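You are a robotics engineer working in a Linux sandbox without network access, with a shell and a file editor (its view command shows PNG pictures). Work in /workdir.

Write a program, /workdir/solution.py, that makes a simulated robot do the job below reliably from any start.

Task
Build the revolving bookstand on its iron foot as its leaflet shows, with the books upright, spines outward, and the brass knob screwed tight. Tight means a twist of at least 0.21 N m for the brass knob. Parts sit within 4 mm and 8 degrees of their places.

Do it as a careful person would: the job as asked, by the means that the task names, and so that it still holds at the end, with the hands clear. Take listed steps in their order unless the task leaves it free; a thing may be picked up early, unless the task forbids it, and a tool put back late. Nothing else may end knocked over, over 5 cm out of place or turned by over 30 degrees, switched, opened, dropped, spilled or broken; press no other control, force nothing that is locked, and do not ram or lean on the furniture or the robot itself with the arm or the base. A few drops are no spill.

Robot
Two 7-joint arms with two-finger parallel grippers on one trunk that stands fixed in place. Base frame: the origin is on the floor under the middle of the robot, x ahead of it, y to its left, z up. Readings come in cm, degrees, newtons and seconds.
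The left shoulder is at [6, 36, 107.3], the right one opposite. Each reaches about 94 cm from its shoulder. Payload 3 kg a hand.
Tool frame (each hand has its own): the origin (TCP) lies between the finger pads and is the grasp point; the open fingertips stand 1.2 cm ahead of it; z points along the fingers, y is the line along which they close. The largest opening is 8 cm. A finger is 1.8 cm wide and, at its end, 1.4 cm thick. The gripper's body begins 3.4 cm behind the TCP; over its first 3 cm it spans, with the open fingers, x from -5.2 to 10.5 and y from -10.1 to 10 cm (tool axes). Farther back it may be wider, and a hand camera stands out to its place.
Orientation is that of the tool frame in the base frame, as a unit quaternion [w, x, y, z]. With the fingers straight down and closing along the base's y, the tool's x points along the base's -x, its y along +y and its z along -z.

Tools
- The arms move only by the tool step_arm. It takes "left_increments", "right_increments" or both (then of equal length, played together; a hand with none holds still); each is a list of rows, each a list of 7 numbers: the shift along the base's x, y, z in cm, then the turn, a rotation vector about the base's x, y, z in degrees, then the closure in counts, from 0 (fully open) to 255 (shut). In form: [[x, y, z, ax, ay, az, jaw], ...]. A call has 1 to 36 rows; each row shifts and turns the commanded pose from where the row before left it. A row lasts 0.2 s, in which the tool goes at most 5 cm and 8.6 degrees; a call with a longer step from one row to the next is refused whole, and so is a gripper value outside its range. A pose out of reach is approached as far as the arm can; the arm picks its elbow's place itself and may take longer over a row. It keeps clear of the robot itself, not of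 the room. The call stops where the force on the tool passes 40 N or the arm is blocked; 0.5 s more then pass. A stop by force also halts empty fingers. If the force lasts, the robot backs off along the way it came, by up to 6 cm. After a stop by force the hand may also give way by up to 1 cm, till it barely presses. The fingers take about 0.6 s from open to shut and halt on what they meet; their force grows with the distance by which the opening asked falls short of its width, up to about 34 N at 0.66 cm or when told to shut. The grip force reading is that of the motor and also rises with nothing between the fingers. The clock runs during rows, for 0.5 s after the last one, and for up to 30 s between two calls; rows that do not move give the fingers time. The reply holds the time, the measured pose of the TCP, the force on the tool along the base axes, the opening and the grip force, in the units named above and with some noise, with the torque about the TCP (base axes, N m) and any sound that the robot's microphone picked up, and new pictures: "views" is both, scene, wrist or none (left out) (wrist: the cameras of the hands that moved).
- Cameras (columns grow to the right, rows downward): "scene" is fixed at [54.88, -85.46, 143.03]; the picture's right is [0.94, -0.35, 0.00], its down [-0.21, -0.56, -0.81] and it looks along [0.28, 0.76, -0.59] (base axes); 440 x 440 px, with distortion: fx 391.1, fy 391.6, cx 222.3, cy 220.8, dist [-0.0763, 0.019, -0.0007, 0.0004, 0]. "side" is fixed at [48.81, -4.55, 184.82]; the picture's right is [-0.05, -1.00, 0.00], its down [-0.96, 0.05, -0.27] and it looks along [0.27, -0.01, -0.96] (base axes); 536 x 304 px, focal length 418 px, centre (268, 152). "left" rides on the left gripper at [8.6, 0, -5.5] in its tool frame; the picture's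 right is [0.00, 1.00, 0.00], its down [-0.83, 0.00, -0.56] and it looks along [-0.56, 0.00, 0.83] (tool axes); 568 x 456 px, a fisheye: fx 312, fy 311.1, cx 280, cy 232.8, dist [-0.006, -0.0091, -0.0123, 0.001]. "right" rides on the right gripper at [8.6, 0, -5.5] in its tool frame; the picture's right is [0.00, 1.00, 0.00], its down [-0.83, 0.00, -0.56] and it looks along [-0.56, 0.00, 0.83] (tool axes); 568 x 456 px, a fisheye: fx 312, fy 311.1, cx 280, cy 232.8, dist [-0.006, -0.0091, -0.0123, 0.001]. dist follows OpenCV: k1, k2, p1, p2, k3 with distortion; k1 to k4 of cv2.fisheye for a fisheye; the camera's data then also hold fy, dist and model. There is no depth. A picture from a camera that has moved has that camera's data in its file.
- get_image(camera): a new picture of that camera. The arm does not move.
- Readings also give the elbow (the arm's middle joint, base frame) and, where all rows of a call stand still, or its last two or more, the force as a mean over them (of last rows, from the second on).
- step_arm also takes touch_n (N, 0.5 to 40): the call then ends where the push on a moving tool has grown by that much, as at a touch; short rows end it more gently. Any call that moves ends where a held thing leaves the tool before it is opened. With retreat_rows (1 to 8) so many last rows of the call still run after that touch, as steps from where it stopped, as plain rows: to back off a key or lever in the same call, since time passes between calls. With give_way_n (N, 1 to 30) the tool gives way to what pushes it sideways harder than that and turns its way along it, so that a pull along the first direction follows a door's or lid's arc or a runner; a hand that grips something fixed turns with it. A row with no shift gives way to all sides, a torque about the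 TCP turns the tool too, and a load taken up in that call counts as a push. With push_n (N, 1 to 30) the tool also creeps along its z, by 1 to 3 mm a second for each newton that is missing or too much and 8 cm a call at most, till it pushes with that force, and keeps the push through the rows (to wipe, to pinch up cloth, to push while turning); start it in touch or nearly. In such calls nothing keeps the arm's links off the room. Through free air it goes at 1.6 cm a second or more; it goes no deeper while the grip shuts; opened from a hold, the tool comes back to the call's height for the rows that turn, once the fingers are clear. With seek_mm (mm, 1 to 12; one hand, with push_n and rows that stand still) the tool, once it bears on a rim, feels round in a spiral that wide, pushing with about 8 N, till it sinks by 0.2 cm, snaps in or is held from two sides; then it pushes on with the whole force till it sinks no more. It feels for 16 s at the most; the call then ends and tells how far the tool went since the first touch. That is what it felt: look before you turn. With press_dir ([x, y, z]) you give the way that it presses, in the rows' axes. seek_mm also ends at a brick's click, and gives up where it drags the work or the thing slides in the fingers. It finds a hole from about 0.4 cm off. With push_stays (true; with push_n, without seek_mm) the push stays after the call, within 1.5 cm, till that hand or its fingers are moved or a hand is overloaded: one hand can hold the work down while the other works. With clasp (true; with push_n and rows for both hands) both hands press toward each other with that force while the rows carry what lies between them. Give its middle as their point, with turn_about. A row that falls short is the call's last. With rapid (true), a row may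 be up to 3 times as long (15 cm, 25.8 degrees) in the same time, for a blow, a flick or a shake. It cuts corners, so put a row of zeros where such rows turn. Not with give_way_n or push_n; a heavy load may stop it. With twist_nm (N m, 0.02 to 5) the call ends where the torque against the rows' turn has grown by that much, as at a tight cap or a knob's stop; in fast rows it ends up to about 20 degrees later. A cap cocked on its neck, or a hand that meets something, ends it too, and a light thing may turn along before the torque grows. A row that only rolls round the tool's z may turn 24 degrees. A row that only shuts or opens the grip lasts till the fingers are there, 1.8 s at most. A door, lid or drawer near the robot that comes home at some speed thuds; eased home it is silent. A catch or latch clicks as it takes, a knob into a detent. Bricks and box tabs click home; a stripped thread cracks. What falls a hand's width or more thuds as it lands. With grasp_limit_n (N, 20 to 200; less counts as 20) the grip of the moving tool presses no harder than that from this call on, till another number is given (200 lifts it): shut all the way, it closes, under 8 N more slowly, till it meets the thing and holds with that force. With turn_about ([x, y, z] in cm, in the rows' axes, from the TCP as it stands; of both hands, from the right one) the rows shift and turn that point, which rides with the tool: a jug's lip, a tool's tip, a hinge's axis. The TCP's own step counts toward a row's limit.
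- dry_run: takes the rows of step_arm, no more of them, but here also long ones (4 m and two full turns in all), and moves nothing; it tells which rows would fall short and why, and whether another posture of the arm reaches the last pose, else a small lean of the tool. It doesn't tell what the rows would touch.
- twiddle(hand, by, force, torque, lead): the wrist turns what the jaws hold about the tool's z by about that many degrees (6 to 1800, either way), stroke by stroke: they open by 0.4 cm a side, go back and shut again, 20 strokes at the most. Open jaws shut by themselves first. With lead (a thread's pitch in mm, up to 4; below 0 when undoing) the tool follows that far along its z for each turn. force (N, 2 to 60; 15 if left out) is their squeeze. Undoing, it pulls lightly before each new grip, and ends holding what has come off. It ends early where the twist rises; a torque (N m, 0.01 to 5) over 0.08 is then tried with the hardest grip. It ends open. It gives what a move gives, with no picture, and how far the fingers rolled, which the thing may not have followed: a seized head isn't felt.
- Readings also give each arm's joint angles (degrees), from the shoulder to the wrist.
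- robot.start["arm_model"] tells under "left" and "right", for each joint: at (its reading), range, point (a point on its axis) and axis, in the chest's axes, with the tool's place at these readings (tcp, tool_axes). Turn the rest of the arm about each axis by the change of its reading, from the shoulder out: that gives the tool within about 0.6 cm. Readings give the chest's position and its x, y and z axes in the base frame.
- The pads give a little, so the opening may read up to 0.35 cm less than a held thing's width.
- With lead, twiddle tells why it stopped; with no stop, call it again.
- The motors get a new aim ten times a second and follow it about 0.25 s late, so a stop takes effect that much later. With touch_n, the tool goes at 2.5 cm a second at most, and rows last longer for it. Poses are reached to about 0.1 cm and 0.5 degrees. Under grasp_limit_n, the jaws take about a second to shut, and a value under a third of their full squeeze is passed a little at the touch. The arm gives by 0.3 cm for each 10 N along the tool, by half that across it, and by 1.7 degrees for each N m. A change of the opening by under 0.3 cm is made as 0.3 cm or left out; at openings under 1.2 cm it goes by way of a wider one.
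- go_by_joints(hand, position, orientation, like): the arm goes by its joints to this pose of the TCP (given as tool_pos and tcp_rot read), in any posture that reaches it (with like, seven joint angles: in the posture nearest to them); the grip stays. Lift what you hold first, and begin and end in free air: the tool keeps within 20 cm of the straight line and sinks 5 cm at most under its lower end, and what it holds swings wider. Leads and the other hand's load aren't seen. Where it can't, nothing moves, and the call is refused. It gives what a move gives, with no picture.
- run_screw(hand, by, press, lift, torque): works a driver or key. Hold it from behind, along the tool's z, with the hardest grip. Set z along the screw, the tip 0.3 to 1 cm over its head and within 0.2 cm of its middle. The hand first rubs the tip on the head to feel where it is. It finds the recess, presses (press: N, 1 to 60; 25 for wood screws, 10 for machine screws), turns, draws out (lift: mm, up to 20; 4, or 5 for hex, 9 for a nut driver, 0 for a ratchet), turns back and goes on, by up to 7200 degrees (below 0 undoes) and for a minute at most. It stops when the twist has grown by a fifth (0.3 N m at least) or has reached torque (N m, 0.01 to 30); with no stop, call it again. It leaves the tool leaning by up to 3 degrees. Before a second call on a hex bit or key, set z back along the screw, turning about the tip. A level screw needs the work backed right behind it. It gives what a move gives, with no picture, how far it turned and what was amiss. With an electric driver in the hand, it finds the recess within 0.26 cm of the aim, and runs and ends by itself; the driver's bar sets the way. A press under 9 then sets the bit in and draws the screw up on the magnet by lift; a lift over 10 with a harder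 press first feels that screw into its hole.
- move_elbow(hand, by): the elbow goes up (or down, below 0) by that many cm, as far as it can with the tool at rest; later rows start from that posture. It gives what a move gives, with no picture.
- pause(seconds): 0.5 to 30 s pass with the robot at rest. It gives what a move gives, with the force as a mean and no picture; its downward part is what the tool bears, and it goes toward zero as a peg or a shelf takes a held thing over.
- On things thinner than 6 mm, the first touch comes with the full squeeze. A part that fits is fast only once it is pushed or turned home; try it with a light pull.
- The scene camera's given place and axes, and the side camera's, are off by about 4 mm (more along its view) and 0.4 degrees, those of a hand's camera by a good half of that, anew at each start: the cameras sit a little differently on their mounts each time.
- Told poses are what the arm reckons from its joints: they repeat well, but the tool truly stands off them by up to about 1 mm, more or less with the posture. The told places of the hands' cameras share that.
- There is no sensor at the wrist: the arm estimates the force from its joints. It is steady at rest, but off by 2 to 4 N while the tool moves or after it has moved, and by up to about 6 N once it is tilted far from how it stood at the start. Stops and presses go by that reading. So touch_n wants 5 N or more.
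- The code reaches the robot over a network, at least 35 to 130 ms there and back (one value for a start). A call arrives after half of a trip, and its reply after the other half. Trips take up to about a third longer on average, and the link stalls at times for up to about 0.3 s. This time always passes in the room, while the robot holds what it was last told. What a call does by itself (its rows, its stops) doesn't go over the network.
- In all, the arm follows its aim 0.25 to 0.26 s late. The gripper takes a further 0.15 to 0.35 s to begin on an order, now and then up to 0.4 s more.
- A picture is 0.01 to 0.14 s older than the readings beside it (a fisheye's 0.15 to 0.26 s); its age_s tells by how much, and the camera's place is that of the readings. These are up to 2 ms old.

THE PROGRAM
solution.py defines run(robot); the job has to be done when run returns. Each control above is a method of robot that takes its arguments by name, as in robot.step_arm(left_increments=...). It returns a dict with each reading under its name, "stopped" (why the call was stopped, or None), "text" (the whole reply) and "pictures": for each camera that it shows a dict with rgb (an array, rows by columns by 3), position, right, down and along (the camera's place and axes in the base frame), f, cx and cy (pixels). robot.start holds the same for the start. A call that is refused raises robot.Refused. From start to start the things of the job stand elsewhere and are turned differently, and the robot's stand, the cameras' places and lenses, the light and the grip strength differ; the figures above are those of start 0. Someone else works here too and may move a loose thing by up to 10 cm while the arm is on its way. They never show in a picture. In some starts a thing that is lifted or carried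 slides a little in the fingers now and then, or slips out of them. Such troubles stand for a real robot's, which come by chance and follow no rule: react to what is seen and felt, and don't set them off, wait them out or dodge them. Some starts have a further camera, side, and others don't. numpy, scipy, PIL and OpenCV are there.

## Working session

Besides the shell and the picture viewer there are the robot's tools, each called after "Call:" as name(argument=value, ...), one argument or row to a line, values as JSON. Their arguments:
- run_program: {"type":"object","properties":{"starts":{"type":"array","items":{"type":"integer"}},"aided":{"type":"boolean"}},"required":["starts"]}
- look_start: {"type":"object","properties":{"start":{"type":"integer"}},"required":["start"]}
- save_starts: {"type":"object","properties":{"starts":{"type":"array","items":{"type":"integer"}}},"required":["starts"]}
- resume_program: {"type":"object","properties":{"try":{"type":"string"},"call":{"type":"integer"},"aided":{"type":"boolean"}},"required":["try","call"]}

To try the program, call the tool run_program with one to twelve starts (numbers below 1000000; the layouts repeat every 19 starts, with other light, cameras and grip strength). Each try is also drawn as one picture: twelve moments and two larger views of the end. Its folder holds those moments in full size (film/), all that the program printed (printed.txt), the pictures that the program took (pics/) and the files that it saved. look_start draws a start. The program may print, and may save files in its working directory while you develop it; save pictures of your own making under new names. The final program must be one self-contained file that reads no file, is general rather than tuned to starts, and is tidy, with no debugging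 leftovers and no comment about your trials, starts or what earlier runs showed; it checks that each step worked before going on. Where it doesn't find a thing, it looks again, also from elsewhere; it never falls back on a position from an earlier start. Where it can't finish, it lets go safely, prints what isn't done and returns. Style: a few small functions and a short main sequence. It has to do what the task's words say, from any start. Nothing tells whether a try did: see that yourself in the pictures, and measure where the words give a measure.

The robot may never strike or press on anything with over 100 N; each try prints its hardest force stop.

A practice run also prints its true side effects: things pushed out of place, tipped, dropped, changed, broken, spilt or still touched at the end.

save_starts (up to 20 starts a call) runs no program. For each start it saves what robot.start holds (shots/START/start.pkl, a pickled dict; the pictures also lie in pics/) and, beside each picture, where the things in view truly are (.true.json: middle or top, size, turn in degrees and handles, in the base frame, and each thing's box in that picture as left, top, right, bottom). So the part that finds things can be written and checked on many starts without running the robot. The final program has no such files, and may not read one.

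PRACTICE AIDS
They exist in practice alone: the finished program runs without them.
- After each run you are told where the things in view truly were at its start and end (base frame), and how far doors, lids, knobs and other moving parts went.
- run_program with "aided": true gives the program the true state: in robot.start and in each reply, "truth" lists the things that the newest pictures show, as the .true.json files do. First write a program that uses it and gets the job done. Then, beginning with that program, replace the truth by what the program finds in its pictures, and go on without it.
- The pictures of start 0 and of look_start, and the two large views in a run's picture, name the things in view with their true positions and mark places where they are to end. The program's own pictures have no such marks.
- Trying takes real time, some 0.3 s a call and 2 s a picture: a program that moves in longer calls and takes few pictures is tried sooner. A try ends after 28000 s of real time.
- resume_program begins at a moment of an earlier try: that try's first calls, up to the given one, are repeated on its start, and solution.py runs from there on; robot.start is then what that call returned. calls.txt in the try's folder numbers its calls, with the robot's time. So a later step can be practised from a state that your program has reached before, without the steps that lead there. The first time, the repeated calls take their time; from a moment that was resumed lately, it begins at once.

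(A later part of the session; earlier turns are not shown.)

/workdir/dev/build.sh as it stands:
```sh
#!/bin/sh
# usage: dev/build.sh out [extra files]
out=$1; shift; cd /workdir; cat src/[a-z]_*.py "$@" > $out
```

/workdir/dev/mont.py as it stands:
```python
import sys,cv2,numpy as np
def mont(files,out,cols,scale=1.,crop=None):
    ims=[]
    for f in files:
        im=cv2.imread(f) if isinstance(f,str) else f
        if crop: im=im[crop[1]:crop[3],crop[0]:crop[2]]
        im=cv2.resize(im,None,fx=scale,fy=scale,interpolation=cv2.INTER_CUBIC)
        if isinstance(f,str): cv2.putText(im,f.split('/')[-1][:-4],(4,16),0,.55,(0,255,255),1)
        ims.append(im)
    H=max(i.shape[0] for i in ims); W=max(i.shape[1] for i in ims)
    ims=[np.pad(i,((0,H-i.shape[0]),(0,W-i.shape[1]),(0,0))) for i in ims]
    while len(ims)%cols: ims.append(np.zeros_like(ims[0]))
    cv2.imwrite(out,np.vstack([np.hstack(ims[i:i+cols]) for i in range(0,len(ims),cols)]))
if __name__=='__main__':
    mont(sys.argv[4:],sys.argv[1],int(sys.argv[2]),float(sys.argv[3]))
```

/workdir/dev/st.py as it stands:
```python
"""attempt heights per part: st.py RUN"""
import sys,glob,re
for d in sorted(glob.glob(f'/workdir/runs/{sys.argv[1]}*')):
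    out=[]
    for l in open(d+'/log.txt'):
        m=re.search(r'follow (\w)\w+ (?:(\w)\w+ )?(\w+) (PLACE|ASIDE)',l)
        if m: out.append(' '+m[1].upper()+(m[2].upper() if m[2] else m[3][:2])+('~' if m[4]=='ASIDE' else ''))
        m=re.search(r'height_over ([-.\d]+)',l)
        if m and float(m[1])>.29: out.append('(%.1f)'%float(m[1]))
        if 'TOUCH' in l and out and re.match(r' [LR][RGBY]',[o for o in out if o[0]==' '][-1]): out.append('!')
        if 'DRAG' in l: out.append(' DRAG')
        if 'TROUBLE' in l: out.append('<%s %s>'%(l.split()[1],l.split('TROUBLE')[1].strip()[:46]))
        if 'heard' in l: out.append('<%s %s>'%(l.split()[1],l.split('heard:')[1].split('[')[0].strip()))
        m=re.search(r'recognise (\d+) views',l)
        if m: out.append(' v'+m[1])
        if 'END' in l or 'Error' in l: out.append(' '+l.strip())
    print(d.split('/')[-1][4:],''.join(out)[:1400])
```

```bash
cd /workdir; cp -rl runs/056_* keep/; df -h /workdir | tail -1; free -m | head -2; ls runs/056_start101 runs/056_start99 2>&1 | head -20; tail -5 runs/056_start101/log.txt | cut -c1-200; tail -3 runs/056_start101/calls.txt | cut -c1-200; cat runs/056_start101/printed.txt | tail -5; python3 dev/st.py 056 2>&1 | cut -c1-900; cat /tmp/re.txt; dmesg 2>/dev/null | tail -5
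```

```text
/dev/vda        252G  7.8G   74G  10% /
               total        used        free      shared  buff/cache   available
Mem:            3984         315        3738          13         109        3669
runs/056_start101:
calls.txt
film
film.png
log.txt
pics
printed.txt
solution.py

runs/056_start99:
log.txt
pics
printed.txt
solution.py
 128 c52   -> pick True o1.17 [76.20 0.57 78.65 y59.9 t0.0]
 130 c54   -> look_at_load s0.54/70 dhold [-0.03 -0.02 -0.    0.14 -0.32  0.  ]
 139 c55  set_down 
 139 c56    -> look_at_load s0.64/71 dhold [-0.03  0.01 -0.12  0.15 -0.58  0.  ]
 147 c61    -> confirm foot [68.56 0.11 74.90 y-126.0 t0.0] s0.63/89 T[ 0.06 -0.09  0.04]
59 145.6 s step_arm
60 147.0 s step_arm
61 147.2 s get_image
start100  v12 RY~ RB~ LR~ Rfo~ Lsh RB~ LG~ RR~ Ldi<c189 the divider slipped out of the fingers> v12
start101  v12 RR~ Lfo~
start102  v12 RB~ RR~ Rfo~ Lsh RG~ RY~ Ldi Ldi Ldi Ldi Rpo Rpo Rpo Rpo RB RB~ RB RR RR LG LY~ LG LY LY v12 Rto Rkn(0.8) v12 1595 c666 END cpu 248 pics 197
start103  v12 RY~ Rfo~<c55 the foot slipped out of the fingers> v12 Rfo~ Lsh RR~ RG~ LB~ Ldi Ldi Ldi Ldi<c264 the divider slipped out of the fingers> v12 Ldi<c303 the divider slipped out of the fingers> v12 v17 v21 Ldi<c358 the fingers missed the divider> v12 v17 v28 v40<c450 can't find a loose divider> v12 v17 v29 v41<c541 can't find a loose divider> v12 v17 v29 v41 RY~<c647 no way to take the divider to its place> v12 v16 v21 DRAG v12 v17 v29 v33<c783 no way to take the divider to its place> v12 v16<c823 no way to take the divider to its place> 2656 c823 END cpu 1504 pics 319
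start104  v12 LY~! Rfo~ Lsh LB~ RG~ LY~ Ldi Ldi Ldi Ldi Rpo Rpo Rpo Rpo RB RB RR~ RR RR RG~ RG LG LY LY v12 Rto Rkn(1.4)(0.9) v12 1815 c689 END cpu 252 pics 199
start105  v12 LG~ RY~ Lkn~ Rfo~ LB~ Lsh LB~ RR~ RG~ Ldi(1.0) Ldi Ldi Ldi Rpo Rpo Rpo Rpo LB LB LR LR RG RG RY RY v12 Rto Lkn(0.8) v12 1772 c706 END cpu 266 pics 204
start96  v12 RG~ Lkn~ RY~ Rfo~ Lsh RR~ RB~<c154 the blue book slipped out of the fingers> v12 v17 RB~! LB~ Ldi<c242 the divider slipped out of the fingers> v12 v20 Ldi Ldi Ldi Ldi~<c366 the divider slipped out of the fingers> v12 v20 LB~<c429 the left hand didn't get through (stopped in r><c433 the left hand didn't get through (stopped in r> v12 v16 DRAG v12 v16 Ldi~ Ldi~ Ldi Rpo Rpo Rpo Rpo LB LR~ LB LR LR RG RG RY RY v12 Rto Lkn(0.8) v12 2665 c1003 END cpu 439 pics 315
start97  v12 RB~ LR~ Rfo~ Lsh RR~ RG~ Ldi Ldi Ldi Ldi Rpo Rpo Rpo Rpo RB RB LR LR LG LG RY RY~ RY v12 Rto Rkn(0.8) v12 1841 c681 END cpu 239 pics 192
start98  v12 RY~ RB~ Rfo~<c72 the foot slipped out of the fingers> v12 Rfo~ Lsh RG~ RR~ Ldi Ldi Ldi Ldi Rpo<c279 the post slipped out of the fingers> v12 Rpo Rpo Rpo Rpo RB RB<c434 the blue book slipped out of the fingers> v12 v16 RB LR LR LG LG<c597 the green book slipped out of the fingers> v12 LG RY RY v12 Rto Rkn(0.8) v12 2132 c821 END cpu 307 pics 250
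start99  v12 LR~ RY~ RB~ Rfo~ Lsh RR~ RG~ Ldi Ldi Ldi Ldi<c237 the divider slipped out of the fingers> v12
315 fails 22 hits 11 cpu 5989
book flat-near 11 hops 2.6 F 1 44:20 H 1 40:0
book off 4 hops 0.0 F 4 39:0 39:24 41:10 42:24 H 0
divider flat 9 hops 3.2 F 0 H 1 43:12
divider flat-near 8 hops 2.4 F 2 41:4 42:18 H 0
divider lean-near 10 hops 2.4 F 3 39:3 39:13 41:22 H 1 43:6
divider off 1 hops 0.0 F 1 48:10 H 0
post flat 16 hops 1.8 F 0 H 1 45:28
post flat-high-near 2 hops 2.0 F 0 H 2 43:17 47:2
post flat-near 19 hops 1.7 F 5 38:16 43:16 44:0 46:6 49:22 H 3 38:14 38:26 46:21
post lean-near 8 hops 1.9 F 1 40:1 H 0
post off 2 hops 0.0 F 2 40:6 42:11 H 0
post off-near 1 hops 0.0 F 1 46:11 H 0
shelf up-high 3 hops 1.0 F 0 H 2 44:13 45:2
top lean-near 4 hops 6.0 F 1 40:27 H 0
top off-near 1 hops 0.0 F 1 47:4 H 0
[(('carry', 'load', 'post', 'shelf'), 5), (('set_down', 'hand', 'book'), 3), (('carry', 'load', 'post', 'divider'), 2), (('carry', 'load', 'shelf', 'foot'), 2), (('pick', 'hand', 'book'), 2), (('drag', 'hand', 'book'), 2), (('carry', 'load', 'post', 'top'), 1)]
```

```bash
cd /workdir && cat src/c_vision.py src/f_find.py
```

```text
# ---------------------------------------------------------------- seeing

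def hidden(eye, points, pose, boxes, margin=-0.04):
    """Which points the boxes, given in the frame of pose, hide from the eye."""
    back = inverse(pose)
    start = carry_points(back, eye[None])
    rays = (carry_points(back, points) - start + 1e-9)[:, None]
    low, high = ((boxes[:, 0] + side * (boxes[:, 1] + margin) - start) / rays for side in (-1, 1))
    enter, leave = np.minimum(low, high).max(-1), np.maximum(low, high).min(-1)
    return ((enter < leave) & (enter < 1) & (enter > 0)).any(1)


class View:
    """A picture of a hand's fisheye camera."""

    def __init__(self, picture, arm):
        self.arm, self.hand, self.fingers = arm, arm.pose, hand_boxes(arm.opening)
        self.rgb = np.asarray(picture["rgb"])
        self.focus, self.centre = np.array([picture["f"], picture["fy"]]), np.array([picture["cx"], picture["cy"]])
        self.angles = np.linspace(0, 1.25, 200)
        self.radii = self.angles * np.polyval([*picture["dist"][::-1], 1], self.angles ** 2)
        left, _, right = np.linalg.svd(np.array([picture["right"], picture["down"], picture["along"]]).T)
        self.told = shift(*picture["position"])
        self.told[:3, :3] = left @ right
        self.smooth = cv2.GaussianBlur(self.rgb.astype(np.float32), (0, 0), 0.7)
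        self.slopes = [cv2.Scharr(self.smooth, -1, *order, scale=1 / 32) for order in ((1, 0), (0, 1))]
        self.faint = 2 + 0.025 * cv2.GaussianBlur(self.smooth.max(2), (0, 0), 3)
        self.explained = np.zeros(self.faint.shape, np.uint8)

    @property
    def camera(self):
        return self.told @ self.arm.mount

    @property
    def eye(self):
        return self.camera[:3, 3]

    def project(self, points):
        local = (points - self.eye) @ self.camera[:3, :3]
        radius = np.interp(np.arctan2(length(local[:, :2]), local[:, 2]), self.angles, self.radii)
        return self.centre + self.focus * unit(local[:, :2]) * radius[:, None]

    def rays(self, pixels):
        flat = (pixels - self.centre) / self.focus
        angle = np.interp(length(flat), self.radii, self.angles)
        return np.c_[unit(flat) * np.sin(angle)[:, None], np.cos(angle)] @ self.camera[:3, :3].T

    def shows(self, points, parts=()):
        """Which points are in the picture, near enough, and behind neither the hand nor the parts."""
        pixels, eye = self.project(points), self.eye
        shown = ((pixels > 4) & (pixels < np.array(self.rgb.shape[1::-1]) - 5)).all(1)
        shown &= (length((pixels - self.centre) / self.focus) < 1.02) & (length(points - eye) < 55)
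        shown[shown] = ~hidden(eye, points[shown], self.hand, self.fingers, 0.08)
        for part in parts:
            if shown.any() and length(np.cross(unit(points[shown] - eye), part.middle() - eye)).min() < part.shape.radius + 2:
                shown[shown] = ~hidden(eye, points[shown], part.pose, part.shape.cores)
        return shown

    def explain(self, parts, width=3):
        """Mark the edges of these parts, so that they don't count for any other."""
        self.explained[:] = 0
        for index, _, points, tangents, weights in visible_edges(parts, [self], ()):
            ends = [self.project(carry_points(parts[index].pose, points + side * weights[:, None] * tangents))
                    for side in (-0.6, 0.6)]
            cv2.polylines(self.explained, np.int32(np.round(np.stack(ends, 1))), False, 1, width)

    def unexplained(self, pixels):
        return self.explained[tuple(np.round(pixels).astype(int).T[::-1])] == 0

    def edge_pixels(self):
        """The pixels on edges, but for the hand's, and the picture's slope at each."""
        slope_x, slope_y = (np.int16(16 * slope / self.faint[..., None]) for slope in self.slopes)
        rows, columns = np.nonzero(cv2.Canny(slope_x, slope_y, 6, 12, L2gradient=True))
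        pixels, slopes = np.c_[columns, rows], np.stack([slope_x[rows, columns], slope_y[rows, columns]], -1) / 16
        keep = self.shows(self.eye + 25 * self.rays(pixels))
        return pixels[keep], slopes[np.arange(len(rows)), length(slopes).argmax(1)][keep]

    def white(self):
        """The colour of the pale mat in this light."""
        spots = np.insert(GRID[40:140:5, 80:340:5], 2, MAT, axis=2).reshape(-1, 3)
        colours = self.colours(spots[self.shows(spots)])
        colours = colours[(colours.max(1) < 250) & (colours.max(1) > 60)]
        if len(colours) < 20:
            return np.ones(3)
        colours /= colours.mean(1, keepdims=True)
        return np.median(colours[colours[:, 2] >= np.median(colours[:, 2])], 0)

    def colours(self, points):
        return self.sample(self.smooth, self.project(points)[:, None])[:, 0] if len(points) else np.zeros((0, 3))

    @staticmethod
    def sample(image, pixels):
        return cv2.remap(image, pixels.astype(np.float32), None, cv2.INTER_CUBIC, borderMode=cv2.BORDER_REPLICATE)

    def find_edges(self, points, tangents, reach):
        """Seek each edge within reach pixels: normals, offsets along them, pixel sizes, clearness from 0 to 1."""
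        normals = unit(np.cross(points - self.eye, tangents))
        pixels = self.project(points)
        along = unit(self.project(points + 0.01 * tangents) - pixels)
        across = along[:, ::-1] * [1, -1]
        size = 0.01 / dot(self.project(points + 0.01 * normals) - pixels, across)
        steps = np.arange(-reach - 1, reach + 2)
        line = pixels[:, None] + steps[:, None] * across[:, None]
        slopes = np.stack([sum(self.sample(slope, line + k * along[:, None]) for k in (-1.5, 0, 1.5)) / 3
                           for slope in self.slopes], -1)
        strength, skew = (length(dot(slopes, way[:, None, None])) for way in (across, along))
        clear = np.clip((strength - skew) / self.sample(self.faint, pixels[:, None]), 0, None)[:, 1:-1] ** 2
        before, here, after = strength[:, :-2], strength[:, 1:-1], strength[:, 2:]
        clear = clear / (1 + clear) * (here > before) * (here >= after)
        offsets = steps[1:-1] + (before - after) / np.minimum(2 * (before + after - 2 * here), -1e-6)
        best = np.arange(len(points)), np.argmax(clear / (1 + (offsets / (0.7 * reach)) ** 2), 1)
        return normals, np.where(clear[best] > 0, offsets[best], 0) * size, np.abs(size), clear[best]


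# How far a part may have shifted and turned, along and about x, y and z.
RESTING = (1, 1, 0.003, 0.02, 0.02, 10)
LOOSE = (1, 1, 1, 10, 10, 10)
SEATED = (0.3, 0.3, 0.003, 0.02, 0.02, 0.3)
LEANING = (0.01, 0.01, 0.003, 0.2, 0.2, 0.1)
MOUNT_PLAY = (0.1, 0.1, 0.2, 0.15, 0.15, 0.15)


def stiffness_of(play, pose, frame):
    """What holds a pose where it is, if it has that play along the frame's axes and about its origin."""
    change = np.eye(6)
    if frame is not None:
        change[:3, 3:] = np.radians(np.cross(np.eye(3), frame[:3, 3] - pose[:3, 3]).T)
        change = linalg.block_diag(frame[:3, :3].T, frame[:3, :3].T) @ change
    return change.T / np.square(play) @ change


def balanced(found, total):
    """The share of the edges that was found, as a geometric mean over their directions: a part isn't
    borne out by one long line that happens to run along it."""
    share, prior = np.trace(found) / (np.trace(total) + 2), 0.03 * np.trace(total) + 0.5
    return np.cbrt(np.linalg.det(found + prior * share * np.eye(3)) / np.linalg.det(total + prior * np.eye(3)))


def fit(parts, views, scene=(), play=RESTING, frame=None, reaches=(5, 4, 3, 2, 2), calibrate=False):
    """Move the parts till their edges lie on those in the views, and rate how many of them do.

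    With calibrate the cameras' mounts are fitted too."""
    arms = list({view.arm.side: view.arm for view in views}.values()) if calibrate else []
    starts = [part.pose for part in parts] + [np.eye(4)] * len(arms)
    stiffness = linalg.block_diag(*[stiffness_of(play, part.pose, frame) for part in parts],
                                  *[stiffness_of(MOUNT_PLAY, arm.mount, None) for arm in arms])
    for step, reach in enumerate(reaches):
        if step in (0, len(reaches) - 2):
            seen = visible_edges(parts, views, scene)
        now = [part.pose for part in parts] + [arm.mount for arm in arms]
        matrix, pull = stiffness.copy(), stiffness @ np.concatenate(list(map(step_between, now, starts)))
        found, total = np.zeros((2, len(parts), 3, 3))
        for index, view, points, tangents, weights in seen:
            pose = parts[index].pose
            points = carry_points(pose, points)
            normals, offsets, size, clear = view.find_edges(points, tangents @ pose[:3, :3].T, reach)
            slopes, slots = np.c_[normals, np.radians(np.cross(points - pose[:3, 3], normals))], 6 * index + np.arange(6)
            if calibrate:
                told = view.told[:3, :3]
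                slopes = np.c_[slopes, -normals @ told, -np.radians(np.cross(points - view.eye, normals)) @ told]
                slots = np.r_[slots, 6 * (len(parts) + arms.index(view.arm)) + np.arange(6)]
            trust = weights * clear / (0.5 * size) ** 2 / (1 + (offsets / (0.3 * reach * size)) ** 2)
            matrix[np.ix_(slots, slots)] += slopes.T * trust @ slopes
            pull[slots] += slopes.T * trust @ offsets
            found[index] += tangents.T * weights * clear * np.exp(-(offsets / (size + 0.04)) ** 2) @ tangents
            total[index] += tangents.T * weights @ tangents
        steps = np.linalg.solve(matrix, pull).reshape(-1, 6)
        for index, part in enumerate(parts):
            if not part.shape.period:
                steps[index, 3:] -= part.pose[:3, 2] * (part.pose[:3, 2] @ steps[index, 3:])
            part.pose = nudged(part.pose, steps[index])
            part.support, part.seen = balanced(found[index], total[index]), np.trace(total[index])
        for arm, change in zip(arms, steps[len(parts):]):
            arm.mount = nudged(arm.mount, change)


def refit(part, guesses, views, scene, play=RESTING, frame=None, bias=0.03):
    """Fit the part from each of the guessed poses; a later guess wins only if it is better by the bias."""
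    trials = [part.twin(pose) for pose in guesses]
    for trial in trials:
        fit([trial], views, [other for other in scene if other is not part], play, frame)
    best = max(trials, key=lambda trial: trial.support + bias * (trial is trials[0]))
    part.pose, part.support, part.seen = best.pose, best.support, best.seen


def visible_edges(parts, views, scene):
    """For each part and view, the edges to be seen, in the part's own frame."""
    seen = []
    for (index, part), view in itertools.product(enumerate(parts), views):
        points, tangents, weights = part.shape.outline(part.pose, view.eye)
        shown = view.shows(points, dict.fromkeys([*parts, *scene]))
        shown[shown] = view.unexplained(view.project(points[shown]))
        if shown.any():
            back = inverse(part.pose)
            seen.append((index, view, carry_points(back, points[shown]), tangents[shown] @ back[:3, :3].T, weights[shown]))
    return seen


CORNER, CELL, CELLS = np.array([50.0, -60.0]), 0.25, (200, 420)
GRID = CORNER + CELL * np.stack(np.indices(CELLS), -1)


def cells_of(points):
    index = np.round((points[..., :2] - CORNER) / CELL).astype(int)
    return tuple(np.clip(index[..., k], 0, CELLS[k] - 1) for k in (0, 1))


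class Sweep:
    """Where, on each level over the bench, the views agree on an edge: one map for each level
    direction, and a last one for upright edges."""

    BINS = 12

    def __init__(self, views, known):
        self.levels = {}
        votes = [self.votes(view, known) for view in views]
        self.eyes, self.rays, self.bins, self.weights = map(np.concatenate, zip(*votes))
        spots = np.insert(GRID[::4, ::4], 2, MAT + 4, axis=2)
        cover = sum(view.shows(spots.reshape(-1, 3)) for view in views).reshape(spots.shape[:2])
        self.cover = cv2.resize(cv2.blur(np.float32(np.maximum(cover, 3)), (7, 7)), CELLS[::-1])

    def votes(self, view, known):
        """The view's edge pixels that no known part explains."""
        view.explain(known)
        pixels, slopes = view.edge_pixels
        rays, beside = view.rays(pixels), view.rays(pixels + unit(slopes[:, ::-1] * [1, -1]))
        keep = (rays[:, 2] < -0.45) & view.unexplained(pixels)
        rays, beside = (-ray[keep] / ray[keep, 2:] for ray in (rays, beside))
        clear = dot(slopes, slopes)[keep]
        weights = length(beside - rays) * clear / (0.7 + clear)
        upright = (length(np.cross(unit(beside - rays), unit(rays * [1, 1, 0]))) < 0.2) & (length(rays[:, :2]) > 0.2)
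        rays, bins = np.r_[rays, rays[upright]], np.r_[self.bin(beside - rays), np.full(upright.sum(), self.BINS)]
        return np.tile(view.eye, (len(rays), 1)), rays, bins, np.r_[weights, 1.5 * weights[upright]]

    def bin(self, directions):
        level = np.round(np.arctan2(directions[:, 1], directions[:, 0]) / np.pi * self.BINS).astype(int) % self.BINS
        return np.where(np.abs(directions[:, 2]) > 0.97, self.BINS, level)

    def level(self, index):
        if index not in self.levels:
            drop = self.eyes[:, 2] - index * CELL
            size = (self.BINS + 1, *CELLS)
            cells = np.ravel_multi_index((self.bins, *cells_of(self.eyes + self.rays * drop[:, None])), size)
            votes = np.bincount(cells, self.weights * drop / CELL, np.prod(size)).reshape(size)
            votes = np.pad(np.float32(votes[:, 1:-1, 1:-1]), ((0, 0), (1, 1), (1, 1))) / self.cover
            votes[:-1] += 0.6 * (np.roll(votes[:-1], 1, 0) + np.roll(votes[:-1], -1, 0))
            votes = np.array([cv2.GaussianBlur(v, (0, 0), 0.7) - cv2.GaussianBlur(v, (0, 0), 3) for v in votes])
            self.levels[index] = np.int8(120 * np.tanh(3 * votes))
        return self.levels[index]

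    def score(self, shape, pose):
        """How well the shape's edges meet the votes, with the pose shifted to each cell."""
        tangents = shape.tangents @ pose[:3, :3].T
        facing = np.maximum(shape.one_face @ pose[2, :3], shape.other_face @ pose[2, :3])
        smooth = np.where(np.abs(tangents[:, 2]) > 0.9, 0.02, 0.3) * (np.abs(facing) < 0.4)
        weights = shape.weights * np.where(shape.sharp, np.clip(0.4 + facing, 0, 1), smooth)
        picks = np.searchsorted(np.cumsum(weights), (np.arange(100) + 0.5) / 100 * weights.sum())
        cells = np.round(carry_points(pose, shape.points[picks]) / CELL).astype(int)
        total = np.zeros(CELLS, np.int16)
        for (x, y, z), direction in zip(cells, self.bin(tangents[picks])):
            total[max(-x, 0):CELLS[0] - x, max(-y, 0):CELLS[1] - y] += (
                self.level(z)[direction, max(x, 0):CELLS[0] + x, max(y, 0):CELLS[1] + y])
        return total

    def proposals(self, parts, poses, count):
        """The best places for a group of parts, lying as in one of the poses."""
        best, which = np.zeros(CELLS, np.int16), np.zeros(CELLS, int)
        for index, pose in enumerate(poses):
            score = sum(self.score(part.shape, pose @ part.pose) // len(parts) for part in parts)
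            which[score > best] = index
            best = np.maximum(best, score)
        peaks = np.argwhere((best == ndimage.maximum_filter(best, 7)) & (best > 0) & (GRID[..., 0] < TABLE_BACK))
        peaks = peaks[np.argsort(-best[tuple(peaks.T)])[:count]]
        return [shift(*GRID[i, j]) @ poses[which[i, j]] for i, j in peaks]


# ---------------------------------------------------------------- finding the parts

COUNTS = {"shelf": 1, "top": 1, "foot": 1, "mat": 1, "table": 1, "divider rack": 1, "post rack": 1,
          "book": 8, "divider": 4, "post": 4, "knob": 1}
FIXTURES = ("table", "mat", "divider rack", "post rack")
SIDES = {"book": [turn(x=90), turn(y=90)], "divider": [turn(x=90), turn(y=90)], "post": [turn(x=90)],
         "knob": [turn(x=17), turn(x=28), turn(x=90), turn(x=103)], "shelf": [turn(x=115)], "top": [turn(x=180)]}
SURE, LIKELY, POSSIBLE = 0.48, 0.36, 0.28


def headings(shape, side):
    """The side turned every way about the vertical that looks different."""
    period = shape.period if abs(side[2, 2]) > 0.999 or shape.period == 180 else 360
    return spins(min(30 / shape.radius, 20), period or 1) @ side


def standing(kind):
    """Poses of a part that stands on the bench."""
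    shape = SHAPES[kind]
    if kind in ("table", "mat"):
        return [shift(z=TABLE) @ turn(z=yaw) for yaw in np.arange(-5, 5, 0.7)]
    return [shift(z=floor) @ way for way in headings(shape, np.eye(4)) for floor in (MAT, TABLE)[:1 + (kind == "knob")]]


def lying(kind):
    """Poses of a part that lies flat, on the bench or on another part."""
    shape = SHAPES[kind]
    return [shape.resting(way, MAT + height) for side in [np.eye(4), *SIDES.get(kind, [])]
            for way in headings(shape, side) for height in (-0.85, 0, 1, 3.4, 7.6, 12.8)]


def leaning(kind):
    """Poses of a part at any slant."""
    shape = SHAPES[kind]
    step, steepest = min(55 / shape.radius, 20), 45 if kind in ("shelf", "top", "foot") else 91
    sides = [turn(x=tilt) @ roll for tilt in np.arange(step, steepest + 30 * (not shape.period), step)
             for roll in spins(15, shape.period or 1)]
    return [shape.resting(yaw @ side, MAT + height) for side in sides for yaw in spins(step) for height in (0, 3.4)]


def still_seated(part, views, scene):
    """A part that was put in its place is taken to be there, unless the views clearly deny it."""
    seated, loose, others = part.twin(), part.twin(), [other for other in scene if other is not part]
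    astray, play, near = (shift(x=0.8), RESTING, 0.3) if part.kind == "book" else (shift(z=0.9), LOOSE, 0.6)
    fit([seated], views, others, LEANING)
    refit(loose, [part.pose, part.pose @ astray], views, others, play)
    part.support = max(seated.support, loose.support)
    return part.support > POSSIBLE and (loose.support < seated.support + 0.12 or loose.is_at(part.pose, near, 7))


class Search:
    """Makes out the parts in a set of views. Ghosts are finds that have proved wrong. What the
    earliest views bear out as well, with all parts accounted for, belongs to the room."""

    def __init__(self, views, ghosts=(), earliest=(), flat=False):
        self.views, self.ghosts, self.earliest, self.flat = views, ghosts, earliest, flat
        self.found, self.candidates, self.relief = [], [], None

    def missing(self, kind):
        return COUNTS[kind] - sum(part.kind == kind for part in self.found)

    def settle(self, part, scene):
        """Fit a part as resting where it is put, unless it clearly tilts or lies at another height."""
        others = [other for other in scene if other is not part]
        fit([part], self.views, others)
        if not self.flat and part.kind not in FIXTURES and part.support > 0.12:
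            loose = part.twin()
            fit([loose], self.views, others, LOOSE)
            if loose.support > part.support + 0.04:
                part.pose, part.support = loose.pose, loose.support
        part.support -= self.doubt(part, part not in scene)

    def doubt(self, part, new):
        """What speaks against a find: it has proved wrong, floats in the air, or is part of the room."""
        doubt = 0.12 * sum(ghost.kind == part.kind and part.is_at(ghost.pose, 1, 15) for ghost in self.ghosts)
        if self.earliest and new and part.support > 0.2:
            twin = part.twin()
            fit([twin], self.earliest, (), SEATED, reaches=(2, 2))
            gap, (x, _, z) = self.relief.clearance(part.pose[None], part.shape.sparse)[0], part.cloud().T
            doubt += max(twin.support - 0.15, 0) + 0.3 * (gap > 0.6 or z.min() < TABLE - 0.5 or x.max() > TABLE_BACK + 1)
        return doubt

    def refine(self, part):
        """Fit a part anew from poses that are swung about either of its ends; a post also end for end."""
        height = part.shape.height
        guesses = [part.pose @ end @ turn(*10 * way) @ inverse(end) for end in (shift(), shift(z=height)) for way in ROUND[::4]]
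        if part.kind == "post":
            guesses += [part.pose @ shift(z=height + along) @ turn(x=180) for along in (0, 0.45, 0.9)]
            guesses += [part.pose @ shift(z=along) for along in (-0.9, -0.45, 0.45)]
        for view in self.views:
            view.explain([other for other in self.found if other is not part])
        refit(part, [part.pose, *guesses], self.views, self.found, LOOSE, bias=0)
        return part

    def consider(self, candidates, scene, least):
        """Take the best candidates, as far as they are wanted and have room."""
        self.relief = Relief(self.found, 0.5)
        for part in candidates:
            self.settle(part, scene)
        self.candidates = sorted(self.candidates + candidates, key=lambda part: -part.support)
        for part in self.candidates:
            if part.support > least and self.missing(part.kind) and not any(map(part.overlaps, self.found)):
                self.found.append(part)

    def seek(self, stances, kinds, least=SURE):
        sweep, known = None, None
        for kind in filter(self.missing, kinds):
            if known != len(self.found):
                sweep, known = Sweep(self.views, self.found), len(self.found)
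            poses = sweep.proposals([Part(kind, np.eye(4))], stances(kind), 2 * self.missing(kind) + 10)
            self.consider([Part(kind, pose) for pose in poses], self.found, least)

    def make_do(self):
        """Improve the best of the weaker finds and take them, and make sure of those that tilt."""
        for kind in filter(self.missing, SIDES):
            weak = [part for part in self.candidates if part.kind == kind and not any(map(part.overlaps, self.found))]
            self.consider([self.refine(Part(kind, part.pose)) for part in weak[:self.missing(kind) + 2]], self.found, SURE)
        self.consider([], [], POSSIBLE)
        for part in self.found:
            if tilt_of(part.pose) > 6:
                self.refine(part)

    def seek_rack(self, kind):
        """Find a rack together with the parts in it."""
        rack = Part(kind, np.eye(4))
        for rack.pose in Sweep(self.views, self.found).proposals([rack, *rack_parts(rack)], standing(kind), 1):
            group = [rack, *rack_parts(rack)]
            self.consider(group, self.found + group, POSSIBLE)


def rack_parts(rack):
    """The parts as they would stand in a full rack."""
    kind, lift = ("divider", 0.2) if rack.kind == "divider rack" else ("post", 0.5)
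    return [Part(kind, rack.pose @ shift(x, 0, lift) @ turn(z=90)) for x in RACK]


def calibrate(views):
    """Fit the cameras' mounts on the large parts that stand on the mat, and return those."""
    search = Search(views, flat=True)
    for kinds in (("shelf", "top", "foot"), ("book",)):
        search.seek(standing, kinds, POSSIBLE)
        for view in views:
            view.explain([])
        for _ in range(2):
            fit(search.found, views, reaches=(6, 5, 4, 3, 2, 2), calibrate=True)
    return search.found
```

```bash
cd /workdir && cat dev/lc.sh dev/pv.py dev/tq.py | cut -c1-250; sh dev/lc.sh 056_start103 250 460 230 'look_at_load|recognise [0-9]' | head -50; python3 dev/tq.py 056_start103 255 830 divider | head -30 | cut -c1-200
```

```text
#!/bin/sh
# lc.sh rundir-prefix from to [width] [exclude]
awk -v a=$2 -v b=$3 '{c=substr($2,2)+0} c>=a&&c<=b' $(ls -d /workdir/runs/$1* | head -1)/log.txt | grep -v "steer\|${5:-steer}" | sed 's/  */ /g; s/([a-z]* hand)://; s/^ *[0-9]* //' | cut -c1-${4:-180} | head -${N:-45}
"""pv.py run call... : crops of the program's pictures by log call number"""
import pickle,cv2,numpy as np,glob,sys
d=glob.glob(f'/workdir/keep/{sys.argv[1]}*')[0]; S=pickle.load(open(d+'/state.pkl','rb'))
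files=[f for f in sorted(glob.glob(d+'/pics/*.png'),key=lambda f:int(f.split('/')[-1].split('_')[0])) if '/000_' not in f]
calls=[p['call'] for p in S['pics']]; ims=[]
for c in map(int,sys.argv[2:]):
    i=int(np.argmin(np.abs(np.array(calls)-c))); im=cv2.imread(files[i])[60:400,110:450].copy(); cv2.putText(im,str(calls[i]),(5,20),0,.6,(0,0,255),2); ims.append(im)
    print([(k,p) for k,s,J,p in S['joints'] if c<k<c+3])
ims+=[0*ims[0]]*(-len(ims)%3)
cv2.imwrite('/workdir/v/a.png',np.vstack([np.hstack(ims[i:i+3]) for i in range(0,len(ims),3)]))
"""tq.py run from to kind : truth by call"""
import pickle,glob,sys,numpy as np
d=glob.glob(f'/workdir/keep/{sys.argv[1]}*')[0]; S=pickle.load(open(d+'/state.pkl','rb'))
a,b=int(sys.argv[2]),int(sys.argv[3]); J={k:p for k,s,j,p in S['joints']}; last=None
for c,T in S['truths']:
    if a<=c<=b:
        p=J.get(c) or J.get(c-1)
        row=[]
        for kind in sys.argv[4:]:
            q=[x for x in T if kind in x['name']]
            if q:
                x=min(q,key=lambda x:np.linalg.norm(np.subtract(x['centre'][:2],(p or [68,0])[:2]))); row.append((x['centre'],x.get('size'),x.get('yaw')))
        if row!=last: print(c,p,*row)
        last=row
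c251 -> height_over 0.08
c254 -> check divider [73.45 -3.49 77.32 y-33.5 t0.0] s0.91/25 T[0.05 0.01 0.05]
c254 follow left divider PLACE cost -10.9 [72.84 29.77 75.10 y91.0 t0.7] -> [70.68 2.40 77.32 y-123.5 t0.0]
c254 pick w0.8 s0.8 g[0. 0. 9.4]
c258 -> confirm divider [72.77 29.72 75.10 y90.3 t0.7] s0.79/29 T[0.02 0.05 0.03]
c261 -> pick True o0.71 [72.68 29.75 84.53 y90.4 t0.5]
c263 -> look_at_load s0.80/25 dhold [-0.01 -0.02 -0. 0.04 -0.08 -0.18]
c264 * l 35 row 16  the held thing left the tool [83.01, 17.39, 87.67] F [-0.9, 2.0, -1.5] o 0.0
c264 !! follow the divider slipped out of the fingers
c264 TROUBLE the divider slipped out of the fingers
c264 let_go 
c294 recognise 12 views
c294 -> recognise True placed 4; weak/tilted: 
c294 follow left divider PLACE cost -7.1 [81.70 19.18 74.90 y5.1 t0.0] -> [70.65 2.36 77.28 y-123.5 t0.0]
c294 pick w0.8 s0.8 g[0. 0. 9.4]
c297 -> confirm divider [81.72 19.27 74.90 y4.7 t0.0] s0.86/32 T[0.02 0.07 0.03]
c300 -> pick True o0.74 [81.72 19.30 84.28 y5.2 t0.1]
c302 -> look_at_load s0.78/25 dhold [-0.03 -0.01 -0. 0.02 -0.18 0.11]
c303 * l 28 row 15  the held thing left the tool [82.57, 11.61, 86.38] F [0.8, 1.1, 0.2] o 0.0
c303 !! follow the divider slipped out of the fingers
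c303 TROUBLE the divider slipped out of the fingers
c303 let_go 
c306 * l 4 row 2 (row 2: the arm is stretched; short by 1.1 cm and 0.0 degrees) [82.39, 11.68, 95.72] F [0.3, 1.6, -1.1] o 0.0
c333 recognise 12 views
c333 -> recognise True placed 4; weak/tilted: divider [85.57 43.82 74.67 y0.6 t80.2] s0.39/81 
c343 recognise 17 views
c343 -> recognise True placed 4; weak/tilted: divider [70.54 2.30 78.26 y56.0 t0.0] s0.29/372 
c353 recognise 21 views
c353 -> recognise True placed 4; weak/tilted: divider [70.62 2.33 78.27 y56.8 t0.1] s0.31/510 
c353 follow left divider PLACE cost 1.6 [70.62 2.33 78.27 y-123.2 t0.1] -> [70.67 2.37 77.27 y-123.6 t0.1]
c353 pick w0.8 s0.8 g[0. 0. 9.4]
c356 -> confirm divider [70.71 2.32 78.27 y-123.0 t0.1] s0.40/32 
c358 !! pick the fingers missed the divider
c358 TROUBLE the fingers missed the divider
c358 let_go 
c388 recognise 12 views
c388 -> recognise True placed 4; weak/tilted: divider [85.47 44.06 73.66 y0.5 t89.9] s0.43/82 
c398 recognise 17 views
c398 -> recognise False placed 4; weak/tilted: 
c424 * go_by_joints {'hand': 'right', 'position': [47.88, -47.96, 104.96], 'orientation': [0.0039999480010139785, 0.0009999870002534946, 0.9999870002534945, 0.002999961000760484], 'like': [-16, -18, 0, 140, 0, 58, -16]} None []
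c424 recognise 28 views
c424 -> recognise False placed 4; weak/tilted: 
c450 recognise 40 views
c450 -> recognise False placed 4; weak/tilted: 
c450 TROUBLE can't find a loose divider
255 [73.49, -3.48, 90.91] ([73.4, -3.5, 82.0], [5.6, 0.8, 9.5], -33.0)
256 [72.77, 24.02, 88.55] ([72.7, 29.7, 79.8], [5.6, 0.8, 9.5], -89.0)
260 [72.68, 29.75, 84.53] ([72.7, 29.7, 79.9], [5.6, 0.8, 9.5], -89.0)
262 [72.67, 29.78, 86.61] ([72.7, 29.7, 81.9], [5.6, 0.8, 9.5], -89.0)
264 [83.01, 17.39, 87.67] ([81.7, 19.2, 79.6], [5.6, 0.8, 9.5], -175.0)
271 [66.98, 6.03, 99.92] ([64.8, -0.5, 82.0], [5.6, 0.8, 9.5], 147.0)
273 [72.95, 7.96, 99.98] ([73.4, -3.5, 82.0], [5.6, 0.8, 9.5], -33.0)
277 [80.02, 19.95, 99.95] ([81.7, 19.2, 79.6], [5.6, 0.8, 9.5], -175.0)
282 [63.98, -36.91, 99.89] ([67.6, -6.3, 82.0], [5.6, 0.8, 9.5], -124.0)
295 [47.95, 47.97, 105.0] ([81.7, 19.2, 79.6], [5.6, 0.8, 9.5], -175.0)
299 [81.72, 19.3, 84.28] ([81.7, 19.2, 79.7], [5.6, 0.8, 9.5], -175.0)
301 [81.67, 19.31, 86.37] ([81.6, 19.2, 81.7], [5.6, 0.8, 9.5], -175.0)
303 [82.57, 11.61, 86.38] ([81.8, 11.9, 79.1], [5.6, 0.8, 9.5], 119.0)
310 [67.09, 6.0, 100.0] ([64.8, -0.5, 82.0], [5.6, 0.8, 9.5], 147.0)
312 [73.1, 7.98, 100.0] ([81.8, 11.9, 79.1], [5.6, 0.8, 9.5], 119.0)
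314 [77.12, -3.1, 99.98] ([73.4, -3.5, 82.0], [5.6, 0.8, 9.5], -33.0)
316 [79.95, 20.01, 99.98] ([81.8, 11.9, 79.1], [5.6, 0.8, 9.5], 119.0)
321 [63.93, -37.01, 99.94] ([67.6, -6.3, 82.0], [5.6, 0.8, 9.5], -124.0)
334 [85.42, 39.1, 84.41] ([81.8, 11.9, 79.1], [5.6, 0.8, 9.5], 119.0)
344 [71.96, 5.24, 93.28] ([73.4, -3.5, 82.0], [5.6, 0.8, 9.5], -33.0)
346 [70.53, 2.27, 93.51] ([64.8, -0.5, 82.0], [5.6, 0.8, 9.5], 147.0)
357 [70.65, 2.25, 87.76] ([73.4, -3.5, 82.0], [5.6, 0.8, 9.5], -33.0)
361 [70.59, 2.28, 100.08] ([64.8, -0.5, 82.0], [5.6, 0.8, 9.5], 147.0)
362 [47.95, 48.11, 104.88] ([81.8, 11.9, 79.1], [5.6, 0.8, 9.5], 119.0)
365 [67.01, 5.93, 100.04] ([64.8, -0.5, 82.0], [5.6, 0.8, 9.5], 147.0)
367 [72.99, 7.95, 100.08] ([81.8, 11.9, 79.1], [5.6, 0.8, 9.5], 119.0)
369 [76.99, -3.07, 100.0] ([73.4, -3.5, 82.0], [5.6, 0.8, 9.5], -33.0)
371 [79.99, 19.91, 100.07] ([81.8, 11.9, 79.1], [5.6, 0.8, 9.5], 119.0)
376 [64.07, -37.0, 99.95] ([67.6, -6.3, 82.0], [5.6, 0.8, 9.5], -124.0)
389 [85.42, 39.3, 84.12] ([81.8, 11.9, 79.1], [5.6, 0.8, 9.5], 119.0)
```

View /workdir/runs/056_start103/film.png

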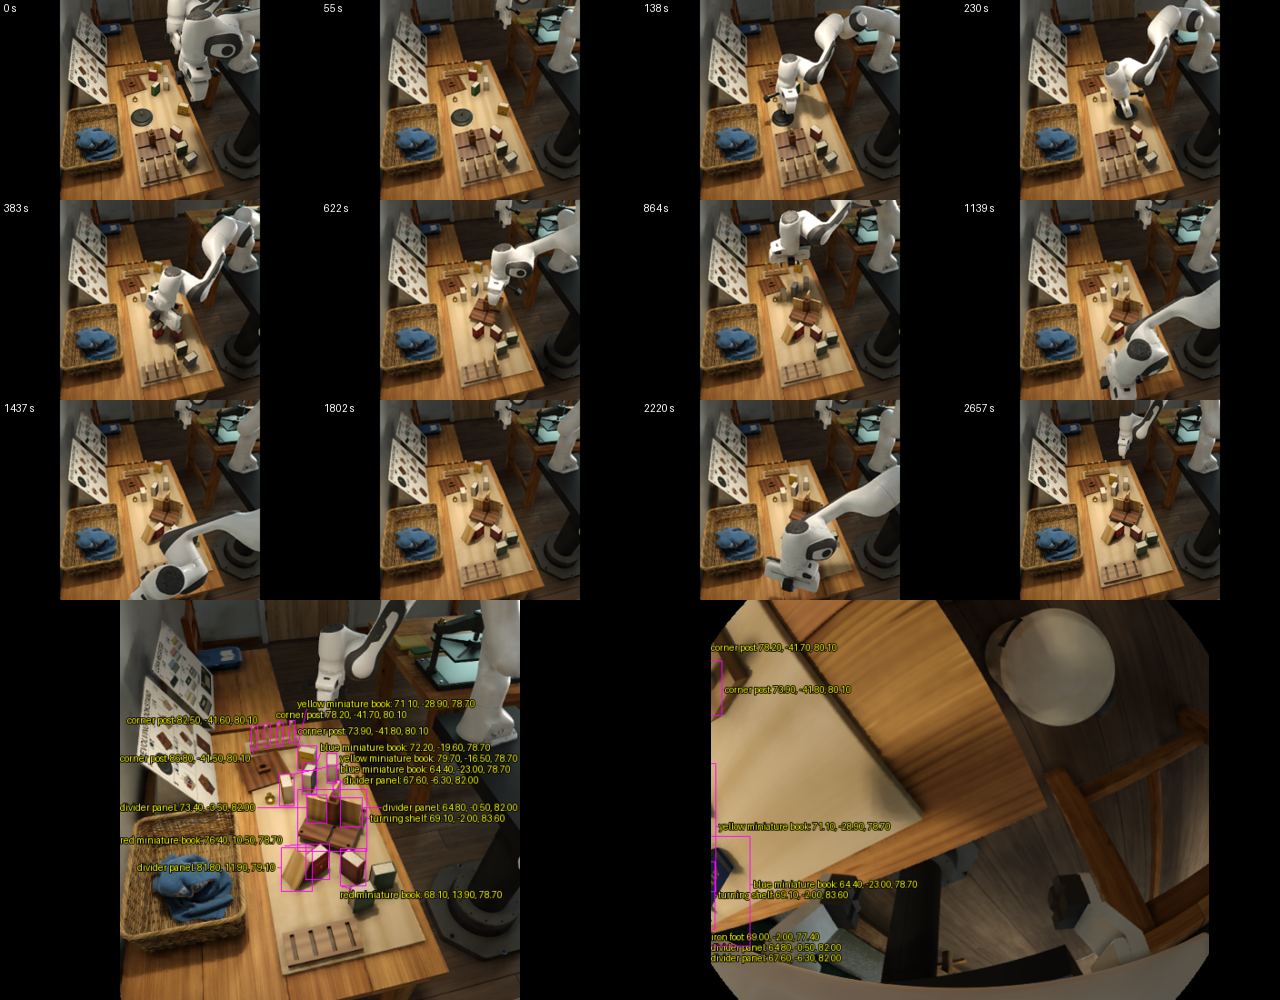

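```bash
cd /workdir/dev && cat resurvey.py | cut -c1-260; cat off.py | cut -c1-200 | head -40; cat rep.py | cut -c1-220 | head -30
```

```text
"""python3 resurvey.py RUN [call..]: redo the re-surveys of a run offline"""
from rep import *
R=Run(sys.argv[1]); recs=[i for i,x in enumerate(R.snaps) if x['tag']=='recognise']
def pp(q): return '%s[%.1f %.1f %.1f y%.0f t%.0f]s%.2f'%(q.kind,*q.middle(),yaw_of(q.pose),tilt_of(q.pose),q.support)
def views_of(x,B):
    cs=[c for c in R.calls(0,x['call'])]; out=[cs[-1]]
    ends=[y['call'] for y in R.snaps if y['call']<x['call'] and y['tag']!='recognise']; lo=max(ends,default=0)
    return [R.view(c,B) for c in cs if c>lo and next(p for p in R.pics if p['call']==c)['hand'][0][2,3]>99]
first=R.snaps[recs[0]]; B0=R.bench(first['call']); E0=views_of(first,B0)
for v in E0: v.explain(B0.parts,7)
want=list(map(int,[a for a in sys.argv[2:] if a[0]!='-']))
for i in recs[1:]:
    x=R.snaps[i]
    if want and x['call'] not in want: continue
    B=R.bench(R.snaps[i-1]['call']); B.earliest=E0
    for a in B.arms:
        if a.load: B.parts.remove(a.load); a.load=None
    V=views_of(x,B)[-24:]; old={id(q) for q in B.parts}; n0=len(B.placed()); t=time.time(); ok=B.recognise(V)
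    T=[y for c,t_ in (getattr(R,'truths',None) or []) if x['call']-30<c<=x['call'] for y in t_]
    print(x['call'],len(V),'views',ok,'placed %d->%d'%(n0,len(B.placed())),'cpu %.0f'%(time.time()-t),'new:',*[pp(q) for q in B.parts if id(q) not in old],'| weak:',*[pp(q) for q in B.parts if id(q) in old and q.support<.42],flush=True)
    if '-p' in sys.argv:
        new=[q for q in B.parts if id(q) not in old]; ims=[]
        for q in new:
            vs=sorted(V,key=lambda v:-(v.shows(q.cloud()[::20],[o for o in B.parts if o is not q]).mean()/length(v.eye-q.middle())))[:3]
            for v in vs: v.explain([])
            ims+=[overlay(v,[q],B.parts,300) for v in vs]
        cv2.imwrite('/workdir/v/a.png',tile(ims,3))
"""offline helpers"""
import sys,os,glob,json,pickle,subprocess,time
sys.path.insert(0,'/workdir/dev')
subprocess.run(['/workdir/dev/build.sh','/tmp/lib_%d.py'%os.getpid()]); exec(compile(open('/tmp/lib_%d.py'%os.getpid()).read(),'/tmp/lib_%d.py'%os.getpid(),'exec'))
from cam import loadpic
from mont import mont
np.set_printoptions(precision=2,suppress=True,linewidth=160)
class FakeRobot:
    start=pickle.load(open('/workdir/shots/0/start.pkl','rb'))
def _camtool():
    p=FakeRobot.start['pictures']['left']; a=Arm(FakeRobot,'left'); return inverse(a.pose)@View(p,a).told
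CAMTOOL=_camtool()
def loadviews(files,opening=8,arms=None):
    arms=arms or {s:Arm(FakeRobot,s) for s in('left','right')}; V=[]
    for f in files:
        a=arms['left' if 'left' in os.path.basename(f) else 'right']; p=loadpic(f); a.opening=opening
        v=View(p,a); v.hand=v.told@inverse(CAMTOOL); v.file=f; V.append(v)
    return V,arms
def survey_files(n): return [f for f in sorted(glob.glob(f'/workdir/runs/0[12][90]_start{38+n%19}/pics/*.png')) if '/000_' not in f]
def truth(n):
    T={}
    for f in glob.glob(f'/workdir/shots/{n%19}/pics/*.true.json'):
        t=json.load(open(f)); t=t['things'] if isinstance(t,dict) else t
        for x in t: T[(x['name'],tuple(x['centre']))]=x
    return list(T.values())
def overlay(view,parts,scene=(),size=400,whole=False):
    uv=[view.project(carry_points(parts[i].pose,p)) for i,v,p,t,w in visible_edges(parts,[view],scene)]
    if not uv and not whole: return None
    uv=np.vstack(uv) if uv else np.zeros((0,2))
    if whole: k=size/568; A=np.array([[k,0,0],[0,k,0]]); dim=(size,int(456*k))
    else:
        c=(uv.min(0)+uv.max(0))/2; h=max(25,(uv.max(0)-uv.min(0)).max()/2+10); k=size/2/h; A=np.array([[k,0,size/2-k*c[0]],[0,k,size/2-k*c[1]]]); dim=(size,size)
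    im=cv2.warpAffine((255*(view.rgb[:,:,::-1]/255.)**.75).astype(np.uint8),A,dim,flags=cv2.INTER_CUBIC)
    for u in uv@A[:,:2].T+A[:,2]: cv2.circle(im,(int(u[0]*16),int(u[1]*16)),14,(0,255,0),-1,cv2.LINE_AA,4)
    return im
"""replay helpers: R=Run('023'); R.view(call); R.bench(call)"""
from off import *
class Run:
    def __init__(s,name):
        s.dir=(sorted(glob.glob(f'/workdir/keep/{name}*'))+sorted(glob.glob(f'/workdir/runs/{name}*')))[0]; d=pickle.load(open(s.dir+'/state.pkl','rb')); s.snaps,s.pics,s.truths=d['snaps'],d['pics'],d.get('truths')
    def snap(s,call): return [x for x in s.snaps if x['call']<=call][-1]
    def bench(s,call):
        x=s.snap(call); B=Bench(FakeRobot)
        for k,p,c,sup,m in x['parts']:
            q=Part(k,p); q.colour,q.support,q.misfits=c,sup,m.copy(); B.parts.append(q)
            if c: q.shape=BOUND_BOOK
        for a in B.arms:
            d=x['arms'][a.side]; a.mount,a.pose,a.aim,a.opening,a.hold=d['mount'],d['pose'],d['pose'],d['opening'],d['hold']; a.load=None if d['load'] is None else B.parts[d['load']]
        return B
    def view(s,call,B):
        p=next(p for p in s.pics if p['call']==call); a=next(a for a in B.arms if a.side==p['side']); a.pose,a.opening=p['hand']
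        F=sorted((f for f in glob.glob(s.dir+'/pics/*.png') if '/000_' not in f and 'scene' not in f),key=lambda f:int(os.path.basename(f).split('_')[0]))
        f=F[len(F)-len(s.pics)+[q['call'] for q in s.pics].index(call)]; assert p['side'] in f
        return View(loadpic(f),a)
    def offset(s): return 0
    def calls(s,a,b): return [p['call'] for p in s.pics if a<=p['call']<=b]
def tile(ims,cols):
    ims=[i for i in ims if i is not None]; h=max(i.shape[0] for i in ims); w=max(i.shape[1] for i in ims)
    ims=[np.pad(i,((0,h-i.shape[0]),(0,w-i.shape[1]),(0,0))) for i in ims]+[np.zeros((h,w,3),np.uint8)]*(-len(ims)%cols)
    return np.vstack([np.hstack(ims[i:i+cols]) for i in range(0,len(ims),cols)])
if __name__=='__main__':
    R=Run(sys.argv[1]); ims=[]; kinds=sys.argv[2].split(',')
    for c in map(int,sys.argv[3:]):
        B=R.bench(c); v=R.view(c,B); parts=[q for q in B.parts if q.kind in kinds or ('load' in kinds and q is v.arm.load) or ('all' in kinds and q.kind not in('table','mat'))]
        im=overlay(v,parts,B.parts,568,whole=True) if 'zoom' not in kinds else overlay(v,parts,B.parts,500)
```

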